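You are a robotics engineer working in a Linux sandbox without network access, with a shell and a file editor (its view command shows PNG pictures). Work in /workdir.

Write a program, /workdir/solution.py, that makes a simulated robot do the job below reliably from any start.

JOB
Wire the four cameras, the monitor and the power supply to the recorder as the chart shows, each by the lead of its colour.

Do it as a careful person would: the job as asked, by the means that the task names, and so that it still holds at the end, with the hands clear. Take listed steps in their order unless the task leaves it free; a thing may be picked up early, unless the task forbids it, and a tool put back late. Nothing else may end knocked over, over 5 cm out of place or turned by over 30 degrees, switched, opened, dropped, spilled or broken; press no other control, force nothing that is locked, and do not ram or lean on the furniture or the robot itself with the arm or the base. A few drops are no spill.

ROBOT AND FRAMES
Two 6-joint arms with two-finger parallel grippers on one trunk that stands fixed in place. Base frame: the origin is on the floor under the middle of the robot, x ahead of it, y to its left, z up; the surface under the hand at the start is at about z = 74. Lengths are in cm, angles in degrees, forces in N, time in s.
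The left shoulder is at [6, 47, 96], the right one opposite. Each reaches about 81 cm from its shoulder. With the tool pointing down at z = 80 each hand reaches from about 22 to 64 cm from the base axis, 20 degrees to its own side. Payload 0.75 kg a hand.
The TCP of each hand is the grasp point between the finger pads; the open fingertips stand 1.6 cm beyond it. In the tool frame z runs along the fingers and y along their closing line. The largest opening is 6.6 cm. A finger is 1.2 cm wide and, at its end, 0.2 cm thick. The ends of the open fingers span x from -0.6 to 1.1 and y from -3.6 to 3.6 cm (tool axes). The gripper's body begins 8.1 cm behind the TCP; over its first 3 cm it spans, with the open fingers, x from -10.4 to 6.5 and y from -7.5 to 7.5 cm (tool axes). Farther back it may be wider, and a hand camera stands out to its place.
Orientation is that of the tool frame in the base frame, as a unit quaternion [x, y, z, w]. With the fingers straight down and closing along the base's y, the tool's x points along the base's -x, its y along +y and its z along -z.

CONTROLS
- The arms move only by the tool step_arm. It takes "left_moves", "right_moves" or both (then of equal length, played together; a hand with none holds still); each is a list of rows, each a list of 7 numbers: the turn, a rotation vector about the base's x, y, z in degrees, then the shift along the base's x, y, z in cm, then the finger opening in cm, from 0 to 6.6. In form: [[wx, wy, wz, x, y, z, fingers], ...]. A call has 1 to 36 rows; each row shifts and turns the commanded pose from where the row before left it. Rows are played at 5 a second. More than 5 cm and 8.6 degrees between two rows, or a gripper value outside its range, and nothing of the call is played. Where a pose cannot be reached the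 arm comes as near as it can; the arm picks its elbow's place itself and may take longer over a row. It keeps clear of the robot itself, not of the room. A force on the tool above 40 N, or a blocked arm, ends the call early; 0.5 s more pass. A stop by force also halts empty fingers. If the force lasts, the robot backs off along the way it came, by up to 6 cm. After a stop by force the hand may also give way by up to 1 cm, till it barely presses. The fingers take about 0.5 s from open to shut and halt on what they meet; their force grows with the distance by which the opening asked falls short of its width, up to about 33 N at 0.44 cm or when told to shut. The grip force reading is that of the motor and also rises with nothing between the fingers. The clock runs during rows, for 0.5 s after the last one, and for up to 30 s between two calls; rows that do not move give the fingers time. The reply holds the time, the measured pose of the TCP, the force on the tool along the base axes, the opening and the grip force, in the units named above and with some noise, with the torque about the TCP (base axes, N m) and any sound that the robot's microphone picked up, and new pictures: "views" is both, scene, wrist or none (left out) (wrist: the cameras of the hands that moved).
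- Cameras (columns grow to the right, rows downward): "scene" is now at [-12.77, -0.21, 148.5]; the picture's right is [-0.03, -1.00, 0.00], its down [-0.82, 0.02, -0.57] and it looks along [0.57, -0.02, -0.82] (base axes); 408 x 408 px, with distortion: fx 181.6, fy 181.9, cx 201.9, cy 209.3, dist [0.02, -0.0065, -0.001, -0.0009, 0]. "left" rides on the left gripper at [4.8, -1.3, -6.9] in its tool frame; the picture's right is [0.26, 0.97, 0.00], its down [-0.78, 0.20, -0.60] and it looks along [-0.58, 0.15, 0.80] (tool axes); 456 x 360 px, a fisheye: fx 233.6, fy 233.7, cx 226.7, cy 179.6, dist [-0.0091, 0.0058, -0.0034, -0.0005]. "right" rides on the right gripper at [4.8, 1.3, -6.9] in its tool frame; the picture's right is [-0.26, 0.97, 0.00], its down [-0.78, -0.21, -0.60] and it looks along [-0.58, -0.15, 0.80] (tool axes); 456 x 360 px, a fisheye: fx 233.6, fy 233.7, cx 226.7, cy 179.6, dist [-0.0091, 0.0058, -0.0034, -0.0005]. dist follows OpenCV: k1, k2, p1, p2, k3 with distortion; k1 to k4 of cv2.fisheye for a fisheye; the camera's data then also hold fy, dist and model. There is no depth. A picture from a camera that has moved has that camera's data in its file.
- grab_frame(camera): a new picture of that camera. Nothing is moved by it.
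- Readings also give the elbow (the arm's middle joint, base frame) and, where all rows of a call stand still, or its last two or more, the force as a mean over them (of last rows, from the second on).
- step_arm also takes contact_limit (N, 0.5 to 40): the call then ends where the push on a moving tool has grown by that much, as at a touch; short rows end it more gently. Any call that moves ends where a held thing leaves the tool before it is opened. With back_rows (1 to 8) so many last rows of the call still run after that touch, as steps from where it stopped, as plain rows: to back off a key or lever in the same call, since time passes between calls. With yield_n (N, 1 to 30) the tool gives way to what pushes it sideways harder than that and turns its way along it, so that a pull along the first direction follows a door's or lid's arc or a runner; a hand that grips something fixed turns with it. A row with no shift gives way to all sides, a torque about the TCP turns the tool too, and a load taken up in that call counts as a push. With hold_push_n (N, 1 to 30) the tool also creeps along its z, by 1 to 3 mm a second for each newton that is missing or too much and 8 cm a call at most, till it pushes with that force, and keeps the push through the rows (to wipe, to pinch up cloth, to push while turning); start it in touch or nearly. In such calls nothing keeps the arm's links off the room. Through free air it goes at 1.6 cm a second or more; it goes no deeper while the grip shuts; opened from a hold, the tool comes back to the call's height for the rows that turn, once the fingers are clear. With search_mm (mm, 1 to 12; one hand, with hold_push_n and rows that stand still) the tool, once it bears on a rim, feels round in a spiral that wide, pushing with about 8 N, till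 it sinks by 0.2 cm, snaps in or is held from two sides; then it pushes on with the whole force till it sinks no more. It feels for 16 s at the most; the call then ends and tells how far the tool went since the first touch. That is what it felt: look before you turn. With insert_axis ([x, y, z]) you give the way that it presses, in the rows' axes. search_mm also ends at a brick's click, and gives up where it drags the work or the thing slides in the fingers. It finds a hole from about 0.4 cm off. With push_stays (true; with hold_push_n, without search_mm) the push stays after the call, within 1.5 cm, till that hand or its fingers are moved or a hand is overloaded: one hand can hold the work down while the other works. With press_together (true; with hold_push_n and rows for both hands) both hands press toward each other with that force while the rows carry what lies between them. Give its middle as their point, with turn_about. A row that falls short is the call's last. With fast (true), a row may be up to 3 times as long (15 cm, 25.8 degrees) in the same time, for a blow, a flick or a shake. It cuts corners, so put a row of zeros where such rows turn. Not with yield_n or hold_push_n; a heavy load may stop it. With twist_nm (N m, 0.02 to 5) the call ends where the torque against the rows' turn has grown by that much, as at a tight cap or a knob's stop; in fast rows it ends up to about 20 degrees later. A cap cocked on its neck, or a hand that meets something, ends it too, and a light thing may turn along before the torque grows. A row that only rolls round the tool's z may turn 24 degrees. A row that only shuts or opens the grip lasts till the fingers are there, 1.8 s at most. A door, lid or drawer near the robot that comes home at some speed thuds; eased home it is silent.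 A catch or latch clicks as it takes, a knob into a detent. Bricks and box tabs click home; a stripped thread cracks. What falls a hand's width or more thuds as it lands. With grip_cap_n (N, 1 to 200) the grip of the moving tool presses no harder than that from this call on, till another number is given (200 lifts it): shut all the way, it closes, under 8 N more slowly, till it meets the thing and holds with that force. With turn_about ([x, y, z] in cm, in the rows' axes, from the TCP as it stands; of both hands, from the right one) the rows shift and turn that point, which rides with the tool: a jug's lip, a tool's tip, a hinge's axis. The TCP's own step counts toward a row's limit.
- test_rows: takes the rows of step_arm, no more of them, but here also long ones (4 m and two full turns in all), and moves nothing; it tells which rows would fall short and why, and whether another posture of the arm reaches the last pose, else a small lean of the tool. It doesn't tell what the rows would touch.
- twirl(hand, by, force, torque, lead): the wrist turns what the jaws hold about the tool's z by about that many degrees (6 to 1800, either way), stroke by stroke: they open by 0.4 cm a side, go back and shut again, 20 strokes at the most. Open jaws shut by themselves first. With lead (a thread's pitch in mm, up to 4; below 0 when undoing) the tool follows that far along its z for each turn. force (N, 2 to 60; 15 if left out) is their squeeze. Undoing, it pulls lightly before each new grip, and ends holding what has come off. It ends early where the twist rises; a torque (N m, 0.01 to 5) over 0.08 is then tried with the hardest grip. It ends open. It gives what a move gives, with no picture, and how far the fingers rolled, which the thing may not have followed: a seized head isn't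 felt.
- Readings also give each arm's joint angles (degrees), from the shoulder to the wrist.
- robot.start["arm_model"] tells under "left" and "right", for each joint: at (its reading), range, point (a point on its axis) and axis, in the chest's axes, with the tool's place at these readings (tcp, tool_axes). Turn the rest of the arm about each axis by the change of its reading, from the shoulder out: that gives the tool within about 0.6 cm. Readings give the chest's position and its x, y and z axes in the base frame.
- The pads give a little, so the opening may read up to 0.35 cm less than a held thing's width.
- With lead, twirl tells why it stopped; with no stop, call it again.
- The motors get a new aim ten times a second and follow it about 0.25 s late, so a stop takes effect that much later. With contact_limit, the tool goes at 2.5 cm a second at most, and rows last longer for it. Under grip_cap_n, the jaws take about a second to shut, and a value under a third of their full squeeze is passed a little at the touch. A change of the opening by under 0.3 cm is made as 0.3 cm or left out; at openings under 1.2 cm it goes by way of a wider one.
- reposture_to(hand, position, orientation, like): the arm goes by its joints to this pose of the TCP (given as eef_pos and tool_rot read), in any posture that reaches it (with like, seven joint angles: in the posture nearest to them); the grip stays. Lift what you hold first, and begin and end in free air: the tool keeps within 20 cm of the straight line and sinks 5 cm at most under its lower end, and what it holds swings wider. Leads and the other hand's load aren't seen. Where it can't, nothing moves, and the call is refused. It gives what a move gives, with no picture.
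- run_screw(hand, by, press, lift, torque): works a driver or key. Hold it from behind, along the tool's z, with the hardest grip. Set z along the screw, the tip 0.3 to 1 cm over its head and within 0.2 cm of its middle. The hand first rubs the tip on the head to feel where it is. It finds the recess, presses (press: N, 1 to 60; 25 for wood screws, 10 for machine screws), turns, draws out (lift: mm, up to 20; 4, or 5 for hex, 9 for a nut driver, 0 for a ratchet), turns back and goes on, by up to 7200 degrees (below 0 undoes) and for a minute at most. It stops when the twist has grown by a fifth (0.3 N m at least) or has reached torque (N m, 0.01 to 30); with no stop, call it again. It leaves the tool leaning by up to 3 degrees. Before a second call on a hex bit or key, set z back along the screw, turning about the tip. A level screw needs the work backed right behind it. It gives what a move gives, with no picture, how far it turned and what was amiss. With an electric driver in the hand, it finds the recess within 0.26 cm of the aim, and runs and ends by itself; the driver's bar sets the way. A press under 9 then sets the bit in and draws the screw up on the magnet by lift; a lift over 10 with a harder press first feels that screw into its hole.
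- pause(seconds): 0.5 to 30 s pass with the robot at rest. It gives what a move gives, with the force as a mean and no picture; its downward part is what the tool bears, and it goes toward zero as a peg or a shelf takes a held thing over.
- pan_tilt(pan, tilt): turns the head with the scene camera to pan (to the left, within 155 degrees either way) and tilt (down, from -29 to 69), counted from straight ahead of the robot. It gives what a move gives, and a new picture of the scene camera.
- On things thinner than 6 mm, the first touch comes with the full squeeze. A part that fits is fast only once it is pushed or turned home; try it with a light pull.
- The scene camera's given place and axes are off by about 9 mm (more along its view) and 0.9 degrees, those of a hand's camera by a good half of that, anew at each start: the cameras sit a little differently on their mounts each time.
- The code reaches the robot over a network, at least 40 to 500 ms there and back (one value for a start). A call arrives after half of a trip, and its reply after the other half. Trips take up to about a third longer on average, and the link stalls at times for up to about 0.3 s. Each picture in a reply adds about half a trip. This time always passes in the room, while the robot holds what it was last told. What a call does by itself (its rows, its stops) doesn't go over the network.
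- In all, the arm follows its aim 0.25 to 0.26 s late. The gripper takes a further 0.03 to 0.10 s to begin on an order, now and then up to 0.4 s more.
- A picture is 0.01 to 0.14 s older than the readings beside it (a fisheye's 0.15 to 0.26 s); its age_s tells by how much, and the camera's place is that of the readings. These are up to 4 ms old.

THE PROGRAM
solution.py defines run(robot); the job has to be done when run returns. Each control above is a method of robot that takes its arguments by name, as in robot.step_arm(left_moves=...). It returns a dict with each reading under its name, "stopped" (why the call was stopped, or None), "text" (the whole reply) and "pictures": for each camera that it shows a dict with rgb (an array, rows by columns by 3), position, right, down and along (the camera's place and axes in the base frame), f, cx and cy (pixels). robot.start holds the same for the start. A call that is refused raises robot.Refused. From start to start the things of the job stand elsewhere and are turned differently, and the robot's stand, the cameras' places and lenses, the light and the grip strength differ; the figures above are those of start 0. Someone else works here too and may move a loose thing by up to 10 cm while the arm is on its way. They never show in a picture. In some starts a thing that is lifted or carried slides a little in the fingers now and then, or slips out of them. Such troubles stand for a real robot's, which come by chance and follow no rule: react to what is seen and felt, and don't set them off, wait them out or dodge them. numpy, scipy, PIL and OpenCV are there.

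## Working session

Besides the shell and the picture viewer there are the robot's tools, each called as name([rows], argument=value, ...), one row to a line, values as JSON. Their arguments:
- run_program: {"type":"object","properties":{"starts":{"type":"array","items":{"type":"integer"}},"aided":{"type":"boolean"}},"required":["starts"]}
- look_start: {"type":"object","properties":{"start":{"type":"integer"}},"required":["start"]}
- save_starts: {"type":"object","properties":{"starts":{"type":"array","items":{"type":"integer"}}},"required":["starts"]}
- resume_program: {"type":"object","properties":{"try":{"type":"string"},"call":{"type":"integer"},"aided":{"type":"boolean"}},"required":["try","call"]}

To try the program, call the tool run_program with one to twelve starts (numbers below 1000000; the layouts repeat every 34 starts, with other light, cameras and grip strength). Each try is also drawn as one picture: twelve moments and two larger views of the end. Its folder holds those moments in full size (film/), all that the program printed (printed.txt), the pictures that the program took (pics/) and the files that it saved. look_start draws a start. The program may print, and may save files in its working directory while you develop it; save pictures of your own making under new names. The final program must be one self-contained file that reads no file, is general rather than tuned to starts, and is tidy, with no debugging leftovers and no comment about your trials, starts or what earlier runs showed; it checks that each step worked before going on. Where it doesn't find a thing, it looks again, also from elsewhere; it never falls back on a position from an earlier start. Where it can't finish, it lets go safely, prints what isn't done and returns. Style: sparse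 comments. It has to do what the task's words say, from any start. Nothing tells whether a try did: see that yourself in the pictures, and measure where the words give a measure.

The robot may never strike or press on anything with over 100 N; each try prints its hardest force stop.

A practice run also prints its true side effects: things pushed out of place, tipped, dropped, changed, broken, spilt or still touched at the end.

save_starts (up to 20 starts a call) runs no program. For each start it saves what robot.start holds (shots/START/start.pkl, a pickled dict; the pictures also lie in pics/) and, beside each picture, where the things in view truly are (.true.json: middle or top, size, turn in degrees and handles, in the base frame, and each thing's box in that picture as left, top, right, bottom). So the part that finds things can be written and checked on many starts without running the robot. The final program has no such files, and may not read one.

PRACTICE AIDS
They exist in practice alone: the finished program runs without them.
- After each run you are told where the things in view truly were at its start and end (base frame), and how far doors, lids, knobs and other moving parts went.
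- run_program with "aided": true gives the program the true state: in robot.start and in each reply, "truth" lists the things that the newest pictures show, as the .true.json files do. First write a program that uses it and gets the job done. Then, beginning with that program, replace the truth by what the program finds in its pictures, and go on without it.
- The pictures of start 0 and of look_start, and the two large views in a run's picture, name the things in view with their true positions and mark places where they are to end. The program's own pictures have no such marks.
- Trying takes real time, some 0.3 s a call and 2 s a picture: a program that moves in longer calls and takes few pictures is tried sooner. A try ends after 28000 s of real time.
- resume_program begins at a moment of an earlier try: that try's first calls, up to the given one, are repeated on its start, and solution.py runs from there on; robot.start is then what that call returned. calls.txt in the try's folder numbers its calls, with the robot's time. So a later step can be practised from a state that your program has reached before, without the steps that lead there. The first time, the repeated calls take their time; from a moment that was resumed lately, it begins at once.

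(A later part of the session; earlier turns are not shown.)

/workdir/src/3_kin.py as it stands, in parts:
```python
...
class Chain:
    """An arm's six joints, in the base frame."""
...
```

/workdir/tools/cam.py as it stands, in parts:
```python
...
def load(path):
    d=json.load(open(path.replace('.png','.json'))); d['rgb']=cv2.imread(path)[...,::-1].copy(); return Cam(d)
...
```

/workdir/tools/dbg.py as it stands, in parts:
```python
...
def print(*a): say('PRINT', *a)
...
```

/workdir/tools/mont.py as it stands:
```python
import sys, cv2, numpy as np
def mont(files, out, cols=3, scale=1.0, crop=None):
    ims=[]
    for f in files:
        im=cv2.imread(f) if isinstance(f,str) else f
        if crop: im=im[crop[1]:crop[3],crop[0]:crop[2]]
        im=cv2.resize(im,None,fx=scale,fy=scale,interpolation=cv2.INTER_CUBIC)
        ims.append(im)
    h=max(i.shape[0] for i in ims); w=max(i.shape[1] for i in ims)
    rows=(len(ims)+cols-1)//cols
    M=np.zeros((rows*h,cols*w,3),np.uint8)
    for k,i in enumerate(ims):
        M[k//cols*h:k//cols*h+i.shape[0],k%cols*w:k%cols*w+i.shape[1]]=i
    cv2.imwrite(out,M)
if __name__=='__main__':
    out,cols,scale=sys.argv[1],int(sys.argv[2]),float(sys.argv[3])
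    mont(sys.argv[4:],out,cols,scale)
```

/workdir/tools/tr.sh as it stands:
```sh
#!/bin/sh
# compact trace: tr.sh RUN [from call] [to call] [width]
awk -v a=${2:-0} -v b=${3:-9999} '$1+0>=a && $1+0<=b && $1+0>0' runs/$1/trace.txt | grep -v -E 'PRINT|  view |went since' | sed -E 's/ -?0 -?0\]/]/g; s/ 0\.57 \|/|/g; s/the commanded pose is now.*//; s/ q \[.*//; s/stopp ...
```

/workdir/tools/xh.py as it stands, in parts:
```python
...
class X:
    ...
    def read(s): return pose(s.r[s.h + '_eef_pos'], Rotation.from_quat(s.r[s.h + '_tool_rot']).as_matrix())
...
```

```bash
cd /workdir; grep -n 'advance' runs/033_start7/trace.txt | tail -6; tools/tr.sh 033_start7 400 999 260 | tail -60
```

```text
300:332  579 == advance white VIDEO 0
320:356  624 == advance green CAM B 0
333:369  645 == advance green CAM B 0
352:392  685 == advance green CH 1 0
365:408  714 == advance green CH 1 0
416:481  844 == advance green CH 1 0
439 772 . 5 (right hand): the arm was blocked; 
440 773 . 5 (right hand): the arm was blocked; 
441 775 . 5 (right hand): the arm was blocked; 
442 776 push_home () -> False 0.29 -0.05 -0.21 | 0.45 -0.12 -0.19 | 0.46 -0.03 -0.16! | 0.47 -0.02 -0.16! | 0.50 -0.02 -0.14! | 0.54 -0.04 -0.14! | 0.73 -0.04 0.02! | 0.74 -0.02 0.12 <2 1 -0>! | 0.72 -0.06 0.10
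446 782 fit v83 green [-4.26 5.80 5.99 | -0 0 1] 0.91 (m 0.84 f 0.99 s 0.00 sh 0.44 sur 0) shows 7.6 true [-3.4 5.6 6.2] 2 0
446 782 fit_for (CH 1 ) -> True tip [ 0.52 -0.03 -0.55] rel [ 3. 36. -0.]
450 792 enter (CH 1) -> True 0.13 -0.01 0.08 | -0.60 -0.64 -0.99 | -0.12 0.16 0.45 | -0.03 -0.15 -0.18 | 0.01 -0.10 -0.20 | 0.20 -0.01 -0.13
453 796 . 4 (right hand): the arm was blocked; 
454 798 . 6 (right hand): the arm was blocked; 
455 800 . 5 (right hand): the arm was blocked; 
456 801 . 5 (right hand): the arm was blocked; 
457 803 . 5 (right hand): the arm was blocked; 
458 804 . 5 (right hand): the arm was blocked; 
459 805 push_home () -> False 0.47 -0.07 -0.09 | 0.57 -0.09 -0.08 | 0.57 -0.02 -0.07! | 0.69 -0.05 -0.02! | 0.78 -0.04 -0.00! | 0.90 -0.03 0.02! | 0.91 -0.03 0.02! | 0.92 -0.02 0.04! | 0.92 -0.05 0.03
462 810 . 3 (right hand): F passed its limit at 40 N (the readings are from after the
466 817 fit v84 green [-3.82 5.77 6.14 | -0 2 0] 0.91 (m 0.89 f 0.93 s 0.00 sh 0.44 sur 1) shows 7.9 true [-3. 5.6 6.4] 2 3
466 817 fit_for (CH 1 ) -> True tip [ 0.48 -0.01 -0.54] rel [ 2. 35. 1.]
470 827 enter (CH 1) -> True 0.92 -0.05 0.03 | 0.89 -0.06 0.04 | 0.90 -0.06 0.04! | 0.07 -0.07 0.17 | -1.01 -0.53 -0.88 | -0.07 -0.10 0.56 | -0.10 0.47 0.50 | 0.00 -0.18 0.25 | 0.37 -0.08 0.15
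473 832 . 4 (right hand): the arm was blocked; 
474 833 . 5 (right hand): the arm was blocked; 
475 835 . 5 (right hand): the arm was blocked; 
476 836 . 5 (right hand): the arm was blocked; 
477 838 . 5 (right hand): the arm was blocked; 
478 839 . 5 (right hand): the arm was blocked; 
479 840 push_home () -> False 0.63 -0.12 0.13 | 0.80 -0.16 0.15 | 0.83 -0.06 0.15! | 0.85 -0.04 0.14! | 0.84 -0.05 0.14! | 0.85 -0.04 0.14! | 0.90 -0.05 0.15! | 0.89 -0.05 0.17! | 0.88 -0.07 0.15
481 844 plug_in (held 1.30 CH 1 False) -> None
481 844 == advance green CH 1 0
484 853 fit v85 green [-1.50 5.36 3.57 | 1 0 -1] 0.90 (m 0.85 f 1.00 s 0.04 sur 1) true [-0.8 5.2 3.9] 3 -2
484 853 inspect (green CH 1) -> [-1.50 5.36 3.57 | 1 0 -1]
486 856 fit v86 white [-1.47 32.49 3.63 | 1 2 -1] 0.88 (m 0.79 f 1.00 s 0.01 sur 2) true [-0.6 32.4 3.9] 0 1
486 856 inspect (white monitor) -> [-1.47 32.49 3.63 | 1 2 -1]
486 856 fit v86 red [-1.34 24.00 3.60 | 0] 0.50 (m 0.00 f 1.00 s 0.00 sh 0.00 sur 0) true [-0.4 23.9 3.8] 1 1
488 859 fit v87 red [-1.45 23.96 3.62 | 0 0 -2] 0.92 (m 0.85 f 1.00 s 0.00 sur 2) true [-0.4 23.9 3.8] 1 1
488 859 inspect (red CAM A) -> [-1.45 23.96 3.62 | 0 0 -2]
488 859 fit v87 green [-1.36 16.54 3.56 | 0] 1.00 (m 1.00 f 1.00 s 0.00 sh 0.16 sur 1) true [-0.5 16.4 3.8] -2 0
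490 861 fit v88 green [-1.38 16.67 3.59 | -1] 0.82 (m 0.68 f 1.00 s 0.00 sur 5) true [-0.5 16.4 3.8] -2 0
490 861 inspect (green CAM B) -> [-1.38 16.67 3.59 | -1]
490 861 fit v88 white [-2.00 9.50 3.54 | -0] 0.79 (m 0.67 f 0.93 s 0.00 sh 0.23 sur 2) true [-0.7 9.3 3.7] -1 3
492 864 fit v89 white [-1.56 9.45 3.63 | -1 2 -1] 0.81 (m 0.92 f 1.00 s 0.27 sur 3) true [-0.7 9.3 3.7] -1 3
492 864 inspect (white VIDEO) -> [-1.56 9.45 3.63 | -1 2 -1]
492 864 fit v89 green [-1.51 5.30 3.59 | 2 -1 -1] 0.88 (m 0.79 f 1.00 s 0.00 sh 0.69 sur 4) true [-0.8 5.2 3.9] 3 -2
492 864 inspect (green CH 1) -> [-1.51 5.30 3.59 | 2 -1 -1]
492 864 fit v89 red [-1.81 1.86 3.57 | -1 1 -0] 0.85 (m 0.71 f 0.99 s 0.00 sh 0.23 sur 1) true [-0.6 1.7 3.7] 0 2
494 866 fit v90 red [-1.57 1.90 3.58 | 1 1 1] 0.83 (m 0.70 f 1.00 s 0.00 sur 3) true [-0.6 1.7 3.7] 0 2
494 866 inspect (red CH 2) -> [-1.57 1.90 3.58 | 1 1 1]
494 866 fit v90 blue [-1.34 -1.76 3.61 | 0 -1 1] 0.78 (m 0.75 f 1.00 s 0.19 sh 0.90 sur 1) true [-0.5 -1.9 3.8] 1 -1
494 866 inspect (blue CH 3) -> [-1.34 -1.76 3.61 | 0 -1 1]
494 866 fit v90 yellow [-2.02 -5.33 3.56 | -1] 0.54 (m 0.36 f 0.72 s 0.00 sh 0.18 sur 1) 
497 876 fit v91 yellow [-1.45 -5.33 3.60 | -1 2 1] 0.88 (m 0.80 f 1.00 s 0.01 sur 2) 
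497 876 inspect (yellow CH 4) -> [-1.45 -5.33 3.60 | -1 2 1]
497 876 fit v91 black [-1.43 -9.44 3.61 | -0 1 1] 0.60 (m 0.90 f 0.48 s 0.18 sur 1) true [-0.8 -9.6 3.7] 1 2
497 876 inspect (black 48 V) -> [-1.43 -9.44 3.61 | -0 1 1]
499 878 fit v92 yellow [-1.41 -16.47 3.64 | 1 1 2] 0.91 (m 0.83 f 1.00 s 0.00 sur 2) 
499 878 inspect (yellow CAM C) -> [-1.41 -16.47 3.64 | 1 1 2]
499 878 fit v92 blue [-1.34 -24.00 3.60 | 0] 0.50 (m 0.00 f 1.00 s 0.00 sh 0.10 sur 0) true [ -0.6 -24.1 3.8] 0 1
501 881 fit v93 blue [-1.36 -24.04 3.58 | 0] 0.93 (m 0.90 f 1.00 s 0.03 sur 0) true [ -0.6 -24.1 3.8] 0 1
501 881 inspect (blue CAM D) -> [-1.36 -24.04 3.58 | 0]
501 881 fit v93 black [-1.75 -32.54 3.66 | 0 -1 -0] 0.65 (m 0.92 f 0.90 s 0.51 sh 0.25 sur 2) true [ -0.7 -32.6 3.8] 0 1
503 883 fit v94 black [-1.37 -32.48 3.61 | -0 1 1] 0.70 (m 0.83 f 0.97 s 0.40 sur 1) true [ -0.7 -32.6 3.8] 0 1
503 883 inspect (black supply) -> [-1.37 -32.48 3.61 | -0 1 1]
```

```bash
cd /workdir && tools/tr.sh 033_start7 392 442 330; for s in 6 4 13 0 7 31; do echo "== $s"; grep -c 'push_home () -> True' runs/033_start$s/trace.txt;  grep 'push_home () -> False' runs/033_start$s/trace.txt | cut -c1-260; done
```

```text
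392 685 plug_in (held 1.28 CAM B False) -> None
392 685 == advance green CH 1 0
395 692 survey (-20.66 -12.46) -> 
395 692 fit v75 green [-25.12 -15.61 0.87 | -101 1 8] 0.98 (m 0.98 f 1.00 s 0.00 sur 2) true [-24.4 -15.8 0.8] -102 0
395 692 find (green CH 1) -> [-25.12 -15.61 0.87 | -101 1 8]
395 692 direct (CH 1 9) -> None
395 692 cord_hold (0 True) -> (<right p5 l-19 f0 s-2.6 o1.5> [-25.12 -15.61 0.87 | -101 1 8])
398 699 fit v76 green [-24.94 -15.53 0.88 | -104 2 3] 0.93 (m 0.86 f 1.00 s 0.00 sh 0.35 sur 1) true [-24.4 -15.8 0.8] -102 0
400 701 fit v77 green [-24.94 -15.61 0.76 | -103 -3 -1] 1.00 (m 1.00 f 1.00 s 0.00 sh 0.43 sur 1) true [-24.4 -15.8 0.8] -102 0
404 707 take (<right p5 l-19 f0 s-2.6 o1.5> [-25.12 -15.61 0.87 | -101 1 8] ) -> [-24.94 -15.61 0.76 | -103 -3 -1] width 0.50 tool [-24.65 -15.52 0.76 | -104 -1 -0]
408 714 shift (CH 1) -> None
408 714 == advance green CH 1 0
410 718 survey (-11.50 -20.00) -> 
410 718 fit v78 green [-11.79 -19.20 0.56 | -73 -9 -2] 0.92 (m 0.86 f 1.00 s 0.00 sur 3) true [-11.1 -19.4 1. ] -73 -13
410 718 find (green CH 1) -> [-11.79 -19.20 0.56 | -73 -9 -2]
410 718 direct (CH 1 9) -> <right p35 l0 f0 s0.0 o2.6>
413 724 fit v79 green [-11.76 -19.29 0.73 | -73 -12 2] 0.95 (m 0.92 f 1.00 s 0.00 sur 1) true [-11.1 -19.4 1. ] -73 -13
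415 726 fit v80 green [-11.75 -19.36 0.65 | -73 -12 -2] 0.98 (m 0.96 f 1.00 s 0.00 sur 0) true [-11.1 -19.4 1. ] -73 -13
418 730 take (<right p35 l0 f0 s0.0 o2.6> [-11.79 -19.20 0.56 | -73 -9 -2] ) -> [-11.75 -19.36 0.65 | -73 -12 -2] width 1.30 tool [-11.91 -19.53 0.69 | -73 -12 -0]
418 730 pick (<right p35 l0 f0 s0.0 o2.6>) -> held 1.30
420 735 fit v81 green [-4.25 4.96 3.99 | -3 -1 0] 0.96 (m 0.94 f 1.00 s 0.00 sh 0.43 sur 3) shows 8.0 true [-3.5 4.8 4.2] -2 -2
420 735 fit_for (CH 1 ) -> True tip [ 0.36 0.01 -0.52] rel [ 3. 36. -1.]
424 745 enter (CH 1) -> False 0.00 0.14 0.56 | -0.02 -0.13 -0.34 | -0.01 0.10 -0.41 | 0.02 -0.15 -0.49
427 748 fit v82 green [-4.32 5.41 6.02 | -0] 0.94 (m 0.89 f 0.99 s 0.00 sh 0.42 sur 0) shows 7.6 true [-3.4 5.2 6.2] 2 0
427 748 fit_for (CH 1 ) -> True tip [ 0.46 -0.03 -0.54] rel [ 3. 36. -0.]
433 763 enter (CH 1) -> True -2.54 -0.16 -1.89 | -0.13 0.23 0.67 | -0.10 -0.19 -0.22 | -0.09 0.09 -0.29 | -0.01 0.04 -0.20 | 0.03 0.03 -0.17 | 0.17 0.01 -0.20
436 767 . 4 (right hand): the arm was blocked; 
437 769 . 6 (right hand): the arm was blocked; 
438 770 . 5 (right hand): the arm was blocked; 
439 772 . 5 (right hand): the arm was blocked; 
440 773 . 5 (right hand): the arm was blocked; 
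441 775 . 5 (right hand): the arm was blocked; 
442 776 push_home () -> False 0.29 -0.05 -0.21 | 0.45 -0.12 -0.19 | 0.46 -0.03 -0.16! | 0.47 -0.02 -0.16! | 0.50 -0.02 -0.14! | 0.54 -0.04 -0.14! | 0.73 -0.04 0.02! | 0.74 -0.02 0.12 <2 1 -0>! | 0.72 -0.06 0.10
== 6
12
== 4
13
569 1078 push_home () -> False 0.65 -0.03 0.04 | 0.83 -0.04 0.06 | 0.85 -0.04 0.04 | 0.87 -0.05 0.03 | 0.85 -0.03 0.05! | 1.33 -0.04 0.24! | 1.31 -0.04 0.25
== 13
12
== 0
12
== 7
11
124  212 push_home () -> False 0.45 0.15 0.14 | 0.64 0.19 0.12 | 0.65 0.03 0.16! | 0.66 0.02 0.17! | 0.67 0.02 0.16! | 0.68 0.01 0.18! | 0.69 0.02 0.17! | 0.70 0.03 0.18! | 0.68 0.05 0.17
142  243 push_home () -> False 0.50 0.11 0.16 | 0.55 0.15 0.14 | 0.61 0.02 0.14! | 0.61 0.02 0.14! | 0.63 0.01 0.15! | 0.64 0.01 0.15! | 0.65 0.03 0.14! | 0.66 0.02 0.15! | 0.66 0.03 0.15
159  271 push_home () -> False 0.45 0.16 0.16 | 0.59 0.18 0.12 | 0.61 0.07 0.16! | 0.63 0.07 0.14! | 0.67 0.06 0.14! | 0.68 0.07 0.15! | 0.68 0.07 0.14! | 0.72 0.07 0.14! | 0.73 0.08 0.15
296  519 push_home () -> False 0.12 0.02 0.44 | 0.13 0.01 0.43 | 0.14 -0.00 0.42 | -0.20 0.14 0.33! | -0.16 0.14 0.34! | -0.18 0.13 0.28! | -0.15 0.14 0.24! | 0.03 0.00 0.56! | -0.23 -0.04 0.41
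442  776 push_home () -> False 0.29 -0.05 -0.21 | 0.45 -0.12 -0.19 | 0.46 -0.03 -0.16! | 0.47 -0.02 -0.16! | 0.50 -0.02 -0.14! | 0.54 -0.04 -0.14! | 0.73 -0.04 0.02! | 0.74 -0.02 0.12 <2 1 -0>! | 0.72 -0.06 0.10
459  805 push_home () -> False 0.47 -0.07 -0.09 | 0.57 -0.09 -0.08 | 0.57 -0.02 -0.07! | 0.69 -0.05 -0.02! | 0.78 -0.04 -0.00! | 0.90 -0.03 0.02! | 0.91 -0.03 0.02! | 0.92 -0.02 0.04! | 0.92 -0.05 0.03
479  840 push_home () -> False 0.63 -0.12 0.13 | 0.80 -0.16 0.15 | 0.83 -0.06 0.15! | 0.85 -0.04 0.14! | 0.84 -0.05 0.14! | 0.85 -0.04 0.14! | 0.90 -0.05 0.15! | 0.89 -0.05 0.17! | 0.88 -0.07 0.15
== 31
8
```

```bash
cd /workdir && tools/tr.sh 033_start7 90 200 230 | grep -v 'was blocked'; grep -c 'was blocked' runs/033_start*/trace.txt
```

```text
 90 155 survey (-2.00 -10.50) -> 
 90 155 fit v21 red [-2.25 -10.61 0.44 | -59 3 -3] 0.90 (m 0.89 f 0.93 s 0.00 sur 2) true [ -1.3 -10.8 0.7] -58 0
 90 155 find (red CH 2) -> [-2.25 -10.61 0.44 | -59 3 -3]
 90 155 direct (CH 2 9) -> None
 90 155 cord_hold (0 True) -> (<right p5 l0 f0 s0.0 o2.0> [-5.30 -6.15 0.30 | -50])
 97 165 take (<right p5 l0 f0 s0.0 o2.0> [-5.30 -6.15 0.30 | -50] ) -> [-4.87 -6.27 0.30 | -50] width 0.36 tool [-5.13 -6.34 0.36 | -50]
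101 171 shift (CH 2) -> None
101 171 == advance red CH 2 0
103 174 survey (-11.50 -8.00) -> 
103 174 fit v24 red [-11.56 -7.79 0.62 | -57 -2 -2] 0.98 (m 0.96 f 1.00 s 0.00 sur 0) true [-10.7 -8. 0.9] -56 -4
103 174 find (red CH 2) -> [-11.56 -7.79 0.62 | -57 -2 -2]
103 174 direct (CH 2 9) -> <left p28 l0 f0 s0.0 o2.6>
106 183 fit v25 red [-11.50 -7.85 0.53 | -56 -4 -1] 0.96 (m 0.91 f 1.00 s 0.00 sur 0) true [-10.7 -8. 0.9] -56 -4
108 185 fit v26 red [-11.52 -7.82 0.61 | -56 -4 1] 1.00 (m 1.00 f 1.00 s 0.00 sur 0) true [-10.7 -8. 0.8] -56 -4
110 188 take (<left p28 l0 f0 s0.0 o2.6> [-11.56 -7.79 0.62 | -57 -2 -2] ) -> [-11.52 -7.82 0.61 | -56 -4 1] width 1.28 tool [-11.55 -7.98 0.62 | -56 1 0]
110 188 pick (<left p28 l0 f0 s0.0 o2.6>) -> held 1.28
112 192 fit v27 red [-4.37 1.85 4.66 | 0 0 1] 0.89 (m 1.00 f 0.79 s 0.00 sh 0.48 sur 0) shows 10.1 true [-3.3 1.7 4.9] -1 1
112 192 fit_for (CH 2 ) -> True tip [ 0.16 0.01 -0.36] rel [-1. 33. 1.]
115 199 enter (CH 2) -> True -0.10 -0.05 0.56 | -0.03 0.14 0.20 | 0.21 0.14 0.17
124 212 push_home () -> False 0.45 0.15 0.14 | 0.64 0.19 0.12 | 0.65 0.03 0.16! | 0.66 0.02 0.17! | 0.67 0.02 0.16! | 0.68 0.01 0.18! | 0.69 0.02 0.17! | 0.70 0.03 0.18! | 0.68 0.05 0.17
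129 220 fit v28 red [-4.25 1.27 6.08 | -1 -2 -1] 0.95 (m 1.00 f 0.90 s 0.00 sh 0.50 sur 1) shows 9.7 true [-3.2 1.1 6.3] -1 -2
129 220 fit_for (CH 2 ) -> True tip [ 0.16 -0. -0.31] rel [-0. 36. 1.]
133 230 enter (CH 2) -> True 0.67 0.06 0.16 | -0.10 0.65 -0.35 | -0.74 1.67 -1.57 <1 -1 2> | -0.13 -0.11 0.58 | -0.04 0.11 0.24 | -0.10 0.19 0.14 | 0.31 0.08 0.17
142 243 push_home () -> False 0.50 0.11 0.16 | 0.55 0.15 0.14 | 0.61 0.02 0.14! | 0.61 0.02 0.14! | 0.63 0.01 0.15! | 0.64 0.01 0.15! | 0.65 0.03 0.14! | 0.66 0.02 0.15! | 0.66 0.03 0.15
147 251 fit v29 red [-3.99 1.28 6.34 | 0 -1 -2] 0.99 (m 1.00 f 0.98 s 0.00 sh 0.49 sur 1) shows 9.6 true [-3. 1.2 6.6] 0 -1
147 251 fit_for (CH 2 ) -> True tip [ 0.1 -0.02 -0.25] rel [-0. 38. 1.]
150 258 enter (CH 2) -> True 0.63 0.02 0.15 | -0.13 0.47 -0.28 | -1.09 1.48 -1.80 <0 -1 2> | -0.07 -0.11| -0.04 0.12 0.26 | 0.18 0.14 0.17
159 271 push_home () -> False 0.45 0.16 0.16 | 0.59 0.18 0.12 | 0.61 0.07 0.16! | 0.63 0.07 0.14! | 0.67 0.06 0.14! | 0.68 0.07 0.15! | 0.68 0.07 0.14! | 0.72 0.07 0.14! | 0.73 0.08 0.15
161 274 plug_in (held 1.28 CH 2 False) -> None
161 274 == advance red CH 2 0
163 276 fit v30 red [-1.72 2.05 3.58 | -3] 0.80 (m 0.77 f 1.00 s 0.00 sur 16) true [-0.9 1.9 4. ] -5 -2
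163 276 inspect (red CH 2) -> [-1.72 2.05 3.58 | -3]
163 276 direct (CH 2 29) -> <left p35 l0 f0 s0.0 o2.6>
166 280 fit v31 red [-1.89 2.00 3.69 | -6 -2 -3] 0.91 (m 0.83 f 1.00 s 0.00 sur 1) true [-1. 1.9 4. ] -5 -2
168 282 fit v32 red [-2.25 1.99 3.89 | -4 -6 -3] 0.85 (m 0.72 f 1.00 s 0.00 sur 1) true [-1. 1.9 4. ] -5 -2
171 288 take (<left p35 l0 f0 s0.0 o2.6> [-1.72 2.05 3.58 | -3] ) -> [-2.25 1.99 3.89 | -4 -6 -3] width 1.28 tool [-2.31 2.05 3.47 | -4 -6 0]
171 288 pick (<left p35 l0 f0 s0.0 o2.6>) -> held 1.28
172 288 fit v33 red [-2.23 1.92 3.94 | -4 -3 0] 0.90 (m 0.81 f 0.99 s 0.00 sh 0.48 sur 1) shows 8.7 true [-0.9 1.9 4. ] -5 -2
176 294 push_home () -> True 0.37 0.01 0.17 | 0.60 0.07 0.18 | 0.75 -0.07 0.18! | 0.76 -0.06 0.17
178 297 plug_in (held 1.28 CH 2 True) -> None
178 297 == advance yellow CAM C 0
181 304 survey (-7.70 -19.95) -> 
181 304 fit v34 yellow [-7.87 -19.66 0.72 | -83 4 -1] 1.00 (m 1.00 f 1.00 s 0.00 sur 1) true [-8.2 24.4 0.7] 90 0
181 304 find (yellow CAM C) -> [-7.87 -19.66 0.72 | -83 4 -1]
181 304 direct (CAM C 9) -> <right p20 l0 f0 s0.0 o2.6>
184 310 fit v35 yellow [-7.81 -19.60 0.53 | -82] 0.95 (m 0.92 f 1.00 s 0.00 sur 1) true [-8.2 24.4 0.8] 90 0
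186 312 fit v36 yellow [-7.73 -19.51 0.60 | -81 -0 2] 0.92 (m 0.83 f 1.00 s 0.00 sur 0) true [-8.2 24.4 0.8] 90 0
189 316 take (<right p20 l0 f0 s0.0 o2.6> [-7.87 -19.66 0.72 | -83 4 -1] ) -> [-7.73 -19.51 0.60 | -81 -0 2] width 1.28 tool [-7.89 -19.63 0.62 | -81]
189 316 pick (<right p20 l0 f0 s0.0 o2.6>) -> held 1.28
191 321 fit v37 yellow [-4.34 -16.50 4.13 | -1 -3 0] 0.95 (m 0.90 f 1.00 s 0.00 sh 0.45 sur 1) shows 10.7 true [ -3.5 -16.6 4.4] -1 -1
191 321 fit_for (CAM C ) -> True tip [ 0.03 0.04 -0.31] rel [ 1. 21. -0.]
194 328 enter (CAM C) -> True -0.04 0.12 0.59 | -0.04 0.13 0.29 | 0.31 -0.04 0.15
197 332 . heard: snap 
198 333 push_home () -> True 0.65 -0.04 0.12 | 1.07 -0.03 0.09 | 1.31 -0.04 0.08 | 1.30 -0.00 0.07
200 336 plug_in (held 1.28 CAM C False) -> None
200 336 == advance yellow CH 4 0
runs/033_start0/trace.txt:0
runs/033_start13/trace.txt:0
runs/033_start31/trace.txt:0
runs/033_start4/trace.txt:1
runs/033_start6/trace.txt:5
runs/033_start7/trace.txt:44
```

```bash
cd /workdir && cat tools/push2.py; cat /tmp/xe.py tools/xr.sh; grep 'push_home () -> True' runs/033_start7/trace.txt runs/033_start6/trace.txt| cut -d: -f2 | cut -c1-200
```

```text
# push2.py RUN hand from to : change of (aim - q) since call `from` against change of motor torque
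exec(open('/workdir/tools/lib.py').read())
C=pickle.load(open('runs/%s/calls.pkl'%sys.argv[1],'rb')); h=sys.argv[2]; ch=Chain(C[0][2],h); A=None
for i in range(int(sys.argv[3]),int(sys.argv[4])+1):
    n,kw,r=C[i]
    if n!='step_arm': continue
    F,M=np.array(r[h+'_wrist_force']),np.array(r[h+'_torque']); q=np.array(r[h+'_joint angles'])[ch.used]; T,J=ch.forward(q,True)
    tau=-(J[:3].T@F*1.8/np.pi+J[3:].T@M)
    if A is None: A=T
    else:
        for row in kw[h+'_moves']: A=nudged(A,np.r_[row[3:6],row[:3]])
    a=ch.solve(A,q)
    print(i,'aim-q',(a-q).round(1),'K*',((a-q)*STIFFNESS).round(1),'tau',tau.round(1),'gap',gap(T,A).round(1),'!' if r['stopped'] else '')
    if r['stopped']: A=T
def run(robot):
    rig, arm, held = restore(robot); y = PORTS[PORT][1]; W = []; st = Held.steer
    def steer(s, route):
        st(s, route); W.append('%.2f %.2f %.2f' % tuple(s.tip - (0, y, PORT_Z)) + (' F%.0f %.0f %.0f' % tuple(arm.force) if len(route) < 5 else '') + (' <%.0f %.0f %.0f>' % tuple(angles(s.pose)) if abs(angles(s.pose)).max() > 1.5 else ''))
    Held.steer = steer
    def out(t): OUT.append(t + ' ' + '|'.join(W).replace('0.', '.')); W.clear()
    before = shifted(port_pose(PORT, 1.8), (0, 0, 1)); OUT = []
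    try:
        for rep in range(REPS):
            if rep or norm(gap(held.pose, before) * (1, 1, .5, .1, .1, .1)) > 1.3:
                held.carry(shifted(port_pose(PORT, 4), (0, 0, 2)), before, stride=1.5, rest=2); out('refit %.2f' % held.refit())
            r = held.enter(PORT); out('enter %s' % r)
            if r: out('push %s' % held.push_home()); held.draw_out(); out('out')
            held.steer([held.joints(held.tip - (back, 0, 0)) for back in (1, 2, 2.5)]); W.clear()
    except Trouble as e: out(str(e))
    open('out.txt', 'w').write('\n'.join(OUT) + '\n')
#!/bin/sh
# xr.sh RUN VIEWNO experiment.py : resume-experiment build with a restored arm that holds a plug (restore(robot))
cd /workdir; python3 - "$1" "$2" > /tmp/s0.py <<'P'
import pickle,sys,numpy as np
inv=np.linalg.inv
s=pickle.load(open('/workdir/runs/%s/calls.pkl'%sys.argv[1],'rb'))[0][2]
print('\nS0 =',repr({k:s[k] for k in ('arm_model','chest position','chest axes')}))
L=pickle.load(open('/workdir/runs/%s/log.pkl'%sys.argv[1],'rb'))[int(sys.argv[2])]; T0=L['view']['T']@inv(L['mount'])
V=dict(bench=L['bench'],hand=L['hand'],q=L['q'],read=L['read'],T0=T0,mount=L['mount'],stated=inv(L['read'])@L['view']['stated'],table=L['view']['table'],colour=L['fits'][-1][0],H=inv(T0)@L['fits'][-1][3])
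print('V =',repr({k:v.tolist() if hasattr(v,'tolist') else v for k,v in V.items()})); print('# call',L['n'])
P
tail -1 /tmp/s0.py; cat src/[1-9]*.py /tmp/s0.py /tmp/xr.py $3 > solution.py; python3 -m py_compile solution.py
 45   75 push_home () -> True 0.30 0.12 0.23 | 0.74 0.11 0.22 | 0.73 0.12 0.22
 63  106 push_home () -> True 0.09 0.03 0.15 | 0.57 -0.02 0.16 | 0.55 0.03 0.17
 85  145 push_home () -> True 0.44 0.05 0.16 | 0.68 0.07 0.15 | 1.08 0.07 0.12 | 1.12 -0.00 0.12
176  294 push_home () -> True 0.37 0.01 0.17 | 0.60 0.07 0.18 | 0.75 -0.07 0.18! | 0.76 -0.06 0.17
198  333 push_home () -> True 0.65 -0.04 0.12 | 1.07 -0.03 0.09 | 1.31 -0.04 0.08 | 1.30 -0.00 0.07
234  408 push_home () -> True 0.56 -0.02 0.15 | 0.91 -0.06 0.13 | 1.16 0.00 0.15! | 1.16 -0.01 0.14
254  440 push_home () -> True 0.72 -0.07 0.11 | 1.20 -0.10 0.11 | 1.20 -0.08 0.09
304  532 push_home () -> True 0.69 -0.10 0.12 | 0.92 -0.12 0.08 | 1.24 -0.12 0.07 | 1.23 -0.07 0.05
330  576 push_home () -> True 0.13 0.02 0.15 | 0.43 0.01 0.15 | 0.67 0.06 0.14 | 0.63 -0.05 0.14
354  621 push_home () -> True -0.13 0.11 0.14 | -0.11 0.16 0.13 | -0.07 0.15 0.15 | -0.09 0.01 0.17! | 1.00 0.02 0.46! | 0.98 0.05 0.46
390  683 push_home () -> True 0.27 0.05 0.08 | 0.60 0.06 0.05 | 0.86 0.08 0.05 | 1.15 0.08 0.06 | 1.15 -0.02 0.05
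 35   61 push_home () -> True 0.48 0.11 0.27 | 0.68 0.08 0.28 | 0.91 0.07 0.26 | 1.13 0.08 0.26 | 1.12 0.13 0.23
 75  146 push_home () -> True 0.47 0.02 0.22 | 0.79 -0.01 0.25 | 1.10 -0.02 0.24 | 1.13 0.07 0.22
175  358 push_home () -> True 0.36 0.05 0.32 | 0.71 0.06 0.34 | 1.02 0.04 0.32 | 0.98 0.12 0.30
212  436 push_home () -> True 0.41 0.03 0.27 | 0.58 0.01 0.28 | 0.90 0.02 0.28 | 1.09 0.09 0.24! | 1.08 0.10 0.23
241  500 push_home () -> True 0.56 0.08 0.05 | 0.98 0.08 0.04 | 0.96 0.11 0.02
259  539 push_home () -> True 0.44 0.08 0.35 | 0.68 0.04 0.33 | 0.68 0.12 0.30
281  581 push_home () -> True 0.52 -0.02 0.22 | 0.80 -0.07 0.18 | 1.12 -0.04 0.15 | 1.19 -0.05 0.15
344  696 push_home () -> True 0.49 -0.01 -0.03 | 0.62 -0.05 -0.00 | 1.19 -0.02 0.09 | 1.16 0.07 0.03
381  770 push_home () -> True 0.29 -0.05 -0.06 | 0.56 -0.11 -0.08 | 0.85 -0.06 -0.04! | 0.83 -0.07 -0.01
402  812 push_home () -> True 0.29 0.01 0.12 | 0.79 0.00 0.12 | 0.81 -0.01 0.11
435  872 push_home () -> True 0.52 0.04 0.20 | 0.78 -0.00 0.20 | 1.16 -0.01 0.15 | 1.14 -0.02 0.14
502 1003 push_home () -> True 0.61 -0.10 0.00 | 0.78 -0.12 0.05 | 0.91 -0.02 0.04! | 1.03 -0.02 0.05! | 1.04 0.03 0.06! | 1.13 0.03 0.11! | 1.13 -0.01 0.12
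```

```bash
cd /workdir && python3 tools/push2.py 033_start7 left 113 124; python3 - <<'E'
import pickle
C=pickle.load(open('/workdir/runs/033_start7/calls.pkl','rb'))
print(C[118][2]['text'][:1500]); print(C[118][1])
for i in range(115,125): print(i, C[i][2]['left_wrist_force'], C[i][2]['left_torque'], C[i][2]['left_grip_force'], C[i][2]['left_joint angles'])
E
```

```text
113 aim-q [0. 0. 0. 0. 0. 0.] K* [0. 0. 0. 0. 0. 0.] tau [ 0.1 -1.2 -4.9 -0.9 -3.   0. ] gap [ 0.  0.  0. -0. -0.  0.] 
114 aim-q [-0.1 -0.4  0.6  0.  -0.1  0.1] K* [-0.1 -1.7  2.5  0.  -0.1  0. ] tau [-2.6  0.2  1.  -0.3  0.8  0. ] gap [-0.   0.2  0.1 -0.   0.1  0.1] 
115 aim-q [ 0.1 -0.3  0.6  0.3  0.1  1. ] K* [ 0.1 -1.3  2.5  0.2  0.1  0.4] tau [-0.5 -0.8 -2.2 -0.4 -1.3  0.1] gap [-0.2  0.2 -0.1 -0.3  0.4  0.9] 
116 aim-q [-1.7 -0.3  0.2 -0.8 -0.   1. ] K* [-2.  -1.2  1.  -0.5 -0.   0.4] tau [-2.5 -2.2 -5.3 -1.5 -2.5  0.1] gap [ 1.5  1.1  0.3 -0.3 -0.6  2.1] 
117 aim-q [-4.3 -0.5 -0.  -1.4  0.   0.6] K* [-5.1 -2.1 -0.1 -0.9  0.   0.2] tau [-5.2 -1.5 -6.  -2.5 -2.8 -0.1] gap [ 3.9  2.7  0.7 -0.1 -1.3  4.1] 
118 aim-q [-6.7 -0.9  0.4 -2.2 -0.6  0.1] K* [-8.  -4.2  1.9 -1.4 -0.5  0. ] tau [ 0.   0.8  1.6  0.2  1.  -0.1] gap [ 5.8  4.3  1.1  0.  -2.   5.3] !
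119 aim-q [-9.9 -0.4 -1.6 -3.   0.3 -0.8] K* [-11.9  -2.   -7.1  -2.    0.2  -0.3] tau [-1.1  0.8  1.7  0.   1.2 -0.1] gap [ 8.9  6.4  1.8  0.4 -3.3  8. ] !
120 aim-q [-12.1  -0.5  -1.8  -3.6   0.3  -0.8] K* [-14.6  -2.5  -8.2  -2.3   0.3  -0.3] tau [-0.6  1.1  2.1  0.2  1.4 -0.1] gap [10.7  8.1  2.2  0.5 -3.9 10. ] !
121 aim-q [-14.7  -0.7  -2.6  -3.5   0.4  -1.2] K* [-17.6  -3.  -11.5  -2.3   0.4  -0.5] tau [-1.1  1.3  3.1  0.3  2.  -0.1] gap [12.7  9.9  2.7  0.2 -4.3 12.3] !
122 aim-q [-17.2  -0.9  -3.   -4.2   0.5  -1.3] K* [-20.7  -3.9 -13.3  -2.7   0.5  -0.5] tau [-0.5  1.4  2.5  0.3  1.6 -0.1] gap [14.6 12.   3.2  0.3 -5.1 14.6] !
123 aim-q [-19.8  -0.7  -3.8  -4.6   0.9  -1.1] K* [-23.7  -3.2 -17.1  -3.    0.8  -0.4] tau [-1.5  1.9  4.1  0.5  2.2 -0.1] gap [16.4 14.2  3.7  0.3 -5.8 17.3] !
124 aim-q [-0.4  0.1 -0.5  0.3  0.4  0.8] K* [-0.5  0.5 -2.2  0.2  0.3  0.3] tau [ 0.2 -1.5 -1.6 -0.  -0.4  0.2] gap [ 0.4  0.1  0.1 -0.6  0.1  1.4] 
t: 203.6
left_eef_pos: [41.83, -0.92, 79.41]
left_tool_rot: [0.028, 0.955, -0.016, 0.295]
left_wrist_force: [2.9, -3.6, -0.4]
left_mean force: [-27.67, 13.39, 3.73]
left_torque: [-0.3, 0.0, -0.1]
left_grip_width: 1.28
left_grip_force: 33.3
left_joint angles: [62.4, 50.3, 0.0, 69.1, -39.9, 48.1, 83.0]
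left_elbow: [18.5, 23.2, 110.59]
right_eef_pos: [27.75, -39.58, 99.72]
right_tool_rot: [-0.022, 0.999, 0.02, 0.014]
right_wrist_force: [1.1, -1.5, 1.3]
right_mean force: [2.35, 1.15, -0.95]
right_torque: [-0.07, 0.28, 0.01]
right_grip_width: 6.59
right_grip_force: 0.0
right_joint angles: [17.4, -24.8, 0.0, 126.5, 1.7, 76.2, 14.4]
right_elbow: [-0.9, -49.09, 125.69]
left joints allow a turn about the tool's z of: [250.0, -90.0]
chest position: [-0.0, 0.01, 95.98]
chest axes: [[1.0, 0.0, 0.0], [0.0, 1.0, 0.0], [0.0, 0.0, 1.0]]
head pan, tilt: [-0.3, 55.8]
stops so far: 1
stopped in row 4 (left hand): the arm was blocked; the commanded pose is now the measured one
{'views': 'none', 'left_moves': [[-0.01481161597028813, 0.04183404103713243, 0.627357782378508, 0.6361552071359071, 0.4170301707861519, 0.09134472491817291, 0.0], [0.1950010702462137, -0.6771196266637007, 1.1328846331502829, 1.3597929568762268, 1.0682605048765872, 0.2675802712872155, 0.0], [-2.4829960721858882e-14, 1.0356301070599575e-14, -5.651334858923476e-16, 0.0, 0.0, 0.0, 0.0], [-2.4829960721858882e-14, 1.0356301070599575e-14, -5.651334858923476e-16, 0.0, 0.0, 0.0, 0.0]]}
115 [-5.3, 6.1, 1.0] [0.11, -0.07, -0.09] 33.2 [62.5, 49.2, 0.0, 71.2, -40.1, 46.6, 82.9]
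116 [-14.6, 13.1, 1.3] [-0.13, 0.04, -0.2] 32.7 [62.3, 49.6, 0.0, 70.3, -39.7, 47.3, 82.4]
117 [-21.9, 15.0, 4.0] [-0.25, 0.29, -0.07] 33.1 [62.3, 49.9, 0.0, 69.9, -40.1, 47.4, 82.9]
118 [2.9, -3.6, -0.4] [-0.3, 0.0, -0.1] 33.3 [62.4, 50.3, 0.0, 69.1, -39.9, 48.1, 83.0]
119 [1.7, -5.0, -0.3] [-0.22, 0.1, -0.09] 32.6 [62.4, 50.3, 0.0, 69.2, -40.1, 48.1, 82.9]
120 [3.0, -5.4, -0.3] [-0.33, 0.05, -0.12] 33.1 [62.4, 50.3, 0.0, 69.0, -39.8, 48.1, 82.4]
121 [4.7, -9.3, -0.8] [-0.11, 0.05, 0.0] 32.8 [62.5, 50.2, 0.0, 69.5, -40.7, 47.8, 82.8]
122 [3.7, -6.2, -0.2] [-0.34, -0.01, -0.1] 32.4 [62.4, 50.3, 0.0, 69.3, -40.3, 47.9, 82.4]
123 [5.8, -12.6, -0.3] [0.2, 0.02, 0.27] 33.1 [62.4, 50.1, 0.0, 69.6, -40.4, 47.6, 82.1]
124 [-1.8, 3.7, -1.9] [-0.17, -0.27, -0.31] 33.1 [62.2, 50.1, 0.0, 69.4, -39.7, 47.7, 81.5]
```

```bash
cd /workdir && cat > /tmp/p.py <<'E'
exec(open('/workdir/tools/lib.py').read())
import re
C=pickle.load(open('runs/%s/calls.pkl'%sys.argv[1],'rb')); h=sys.argv[2]; ch=Chain(C[0][2],h)
for i in range(int(sys.argv[3]),int(sys.argv[4])+1):
    n,kw,r=C[i]
    if n!='step_arm': continue
    print(i,len(kw[h+'_moves']),'t %.1f'%r['t'],r[h+'_wrist_force'],r.get(h+'_mean force'),r[h+'_torque'],(r['stopped'] or '')[:60], r.get('heard'))
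E
python3 /tmp/p.py 033_start7 left 115 124;  python3 /tmp/p.py 033_start7 left 172 176; python3 /tmp/p.py 033_start7 right 450 459; python3 tools/push2.py 033_start7 right 447 459
```

```text
115 9 t 199.3 [-5.3, 6.1, 1.0] None [0.11, -0.07, -0.09]  None
116 4 t 200.7 [-14.6, 13.1, 1.3] [-14.51, 13.31, 0.73] [-0.13, 0.04, -0.2]  None
117 4 t 202.1 [-21.9, 15.0, 4.0] [-22.47, 15.09, 3.43] [-0.25, 0.29, -0.07]  None
118 4 t 203.6 [2.9, -3.6, -0.4] [-27.67, 13.39, 3.73] [-0.3, 0.0, -0.1] stopped in row 4 (left hand): the arm was blocked; the comma None
119 5 t 205.1 [1.7, -5.0, -0.3] [-28.47, 10.86, -4.34] [-0.22, 0.1, -0.09] stopped in row 5 (left hand): the arm was blocked; the comma None
120 6 t 206.7 [3.0, -5.4, -0.3] None [-0.33, 0.05, -0.12] stopped in row 5 (left hand): the arm was blocked; the comma None
121 6 t 208.1 [4.7, -9.3, -0.8] None [-0.11, 0.05, 0.0] stopped in row 5 (left hand): the arm was blocked; the comma None
122 7 t 209.6 [3.7, -6.2, -0.2] None [-0.34, -0.01, -0.1] stopped in row 5 (left hand): the arm was blocked; the comma None
123 7 t 211.1 [5.8, -12.6, -0.3] None [0.2, 0.02, 0.27] stopped in row 5 (left hand): the arm was blocked; the comma None
124 2 t 212.3 [-1.8, 3.7, -1.9] None [-0.17, -0.27, -0.31]  None
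173 4 t 290.4 [-14.1, 11.6, -1.0] [-14.0, 11.78, -0.61] [-0.34, 0.42, -0.17]  None
174 4 t 291.8 [-18.8, 12.0, -1.1] [-19.71, 12.72, -0.54] [-0.22, 0.53, -0.02]  None
175 4 t 293.2 [2.3, -4.4, -0.2] [-27.01, 16.11, -1.52] [-0.31, 0.19, -0.14] stopped in row 4 (left hand): the arm was blocked; the comma snap
176 2 t 294.2 [3.5, -10.1, 0.3] None [0.31, -0.11, 0.13]  None
450 9 t 792.2 [-3.8, 1.2, 0.5] None [0.19, -0.08, 0.1]  None
451 4 t 793.6 [-13.2, -11.1, 2.1] [-12.59, -11.87, 2.36] [-0.11, 0.24, -0.09]  None
452 4 t 795.0 [-23.4, -16.8, 3.5] [-23.27, -17.65, 3.62] [0.21, 0.04, 0.21]  None
453 4 t 796.4 [5.8, 12.8, 0.0] [-25.7, -13.04, 1.47] [-0.09, 0.18, -0.2] stopped in row 4 (right hand): the arm was blocked; the comm None
454 6 t 798.1 [5.8, 14.0, -0.1] [-25.43, -15.0, -4.14] [-0.14, 0.22, -0.19] stopped in row 6 (right hand): the arm was blocked; the comm None
455 6 t 799.6 [1.9, 5.0, 0.2] None [0.11, -0.01, 0.1] stopped in row 5 (right hand): the arm was blocked; the comm None
456 7 t 801.2 [7.2, 13.8, -1.0] None [-0.09, 0.16, -0.16] stopped in row 5 (right hand): the arm was blocked; the comm None
457 7 t 802.7 [1.9, 2.8, -1.3] None [0.08, -0.02, 0.05] stopped in row 5 (right hand): the arm was blocked; the comm None
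458 9 t 804.3 [5.4, 11.2, -1.9] None [-0.2, 0.16, -0.13] stopped in row 5 (right hand): the arm was blocked; the comm None
459 2 t 805.3 [-4.3, -12.3, -3.4] None [0.27, -0.02, 0.35]  None
447 aim-q [0. 0. 0. 0. 0. 0.] K* [0. 0. 0. 0. 0. 0.] tau [-0.7 -1.1 -4.  -1.1 -2.8 -0.1] gap [0. 0. 0. 0. 0. 0.] 
448 aim-q [-0.1 -0.8  0.5  0.6  0.4  0.3] K* [-0.1 -3.7  2.2  0.4  0.4  0.1] tau [-2.6 -0.6  1.4 -0.2  1.8  0.1] gap [-0.  -0.2  0.5  0.3  0.4 -0.8] 
449 aim-q [-0.  -0.5  0.3  0.4  0.2  0.1] K* [-0.  -2.3  1.2  0.3  0.2  0.1] tau [-1.  -0.6 -1.4 -0.6 -0.6 -0. ] gap [-0.1 -0.1  0.3  0.3  0.2 -0.5] 
450 aim-q [ 0.2 -0.4  0.4  0.2  0.1  0.2] K* [ 0.2 -1.6  1.6  0.2  0.1  0.1] tau [-2.5  0.4  0.2 -0.4  0.5 -0. ] gap [-0.2 -0.   0.1  0.1  0.2 -0.2] 
451 aim-q [-1.8  0.1 -0.4 -0.3  0.3  0.4] K* [-2.2  0.5 -1.7 -0.2  0.2  0.1] tau [-2.6 -1.6 -4.  -1.5 -2.4 -0. ] gap [ 1.8 -1.1  0.2  0.1 -0.4 -2.1] 
452 aim-q [-4.7 -0.3 -0.3 -1.2 -0.2  0.2] K* [-5.6 -1.5 -1.2 -0.8 -0.1  0.1] tau [-6.  -2.1 -5.8 -2.4 -3.2  0. ] gap [ 4.4 -3.   0.7  0.3 -1.3 -4.3] 
453 aim-q [-7.  -0.7 -0.1 -1.9 -0.3 -0. ] K* [-8.4 -2.9 -0.5 -1.2 -0.3 -0. ] tau [-1.5  2.3  3.8  0.4  2.4 -0.1] gap [ 6.5 -4.6  1.1  0.1 -1.9 -6. ] !
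454 aim-q [-10.3  -0.5  -1.2  -3.6   0.    0.5] K* [-12.4  -2.1  -5.3  -2.3   0.    0.2] tau [-2.   2.3  3.9  0.3  2.6 -0.1] gap [ 9.8 -7.1  1.8  0.  -3.7 -9.4] !
455 aim-q [-12.6  -0.2  -2.7  -3.4   0.9  -0.4] K* [-15.2  -0.9 -12.   -2.2   0.9  -0.2] tau [-1.   1.2  1.7  0.2  1.2  0. ] gap [ 11.7  -8.8   2.4  -0.2  -4.  -11.6] !
456 aim-q [-15.3  -0.8  -1.8  -4.2   0.   -0.6] K* [-18.4  -3.6  -7.9  -2.8   0.   -0.3] tau [-1.3  1.9  3.8  0.5  2.6 -0.1] gap [ 13.8 -11.2   2.7  -0.5  -4.7 -13.3] !
457 aim-q [-18.   -0.5  -3.3  -5.    0.8  -0.8] K* [-21.6  -2.3 -14.9  -3.2   0.8  -0.3] tau [-0.1 -0.1  0.6  0.1  0.6 -0. ] gap [ 16.  -13.4   3.4  -0.7  -5.8 -16. ] !
458 aim-q [-20.6  -0.2  -4.6  -4.9   1.8  -1.7] K* [-24.7  -0.9 -20.7  -3.2   1.7  -0.7] tau [-1.2  0.7  2.6  0.2  2.   0. ] gap [ 17.9 -15.9   3.8  -1.4  -6.  -18.6] !
459 aim-q [-0.3  0.6 -1.1 -0.3  1.   0.5] K* [-0.3  2.5 -4.8 -0.2  0.9  0.2] tau [ 2.  -4.1 -4.5 -0.6 -2.1  0.1] gap [ 0.4 -0.2  0.  -0.1 -0.3 -1.2] 
```

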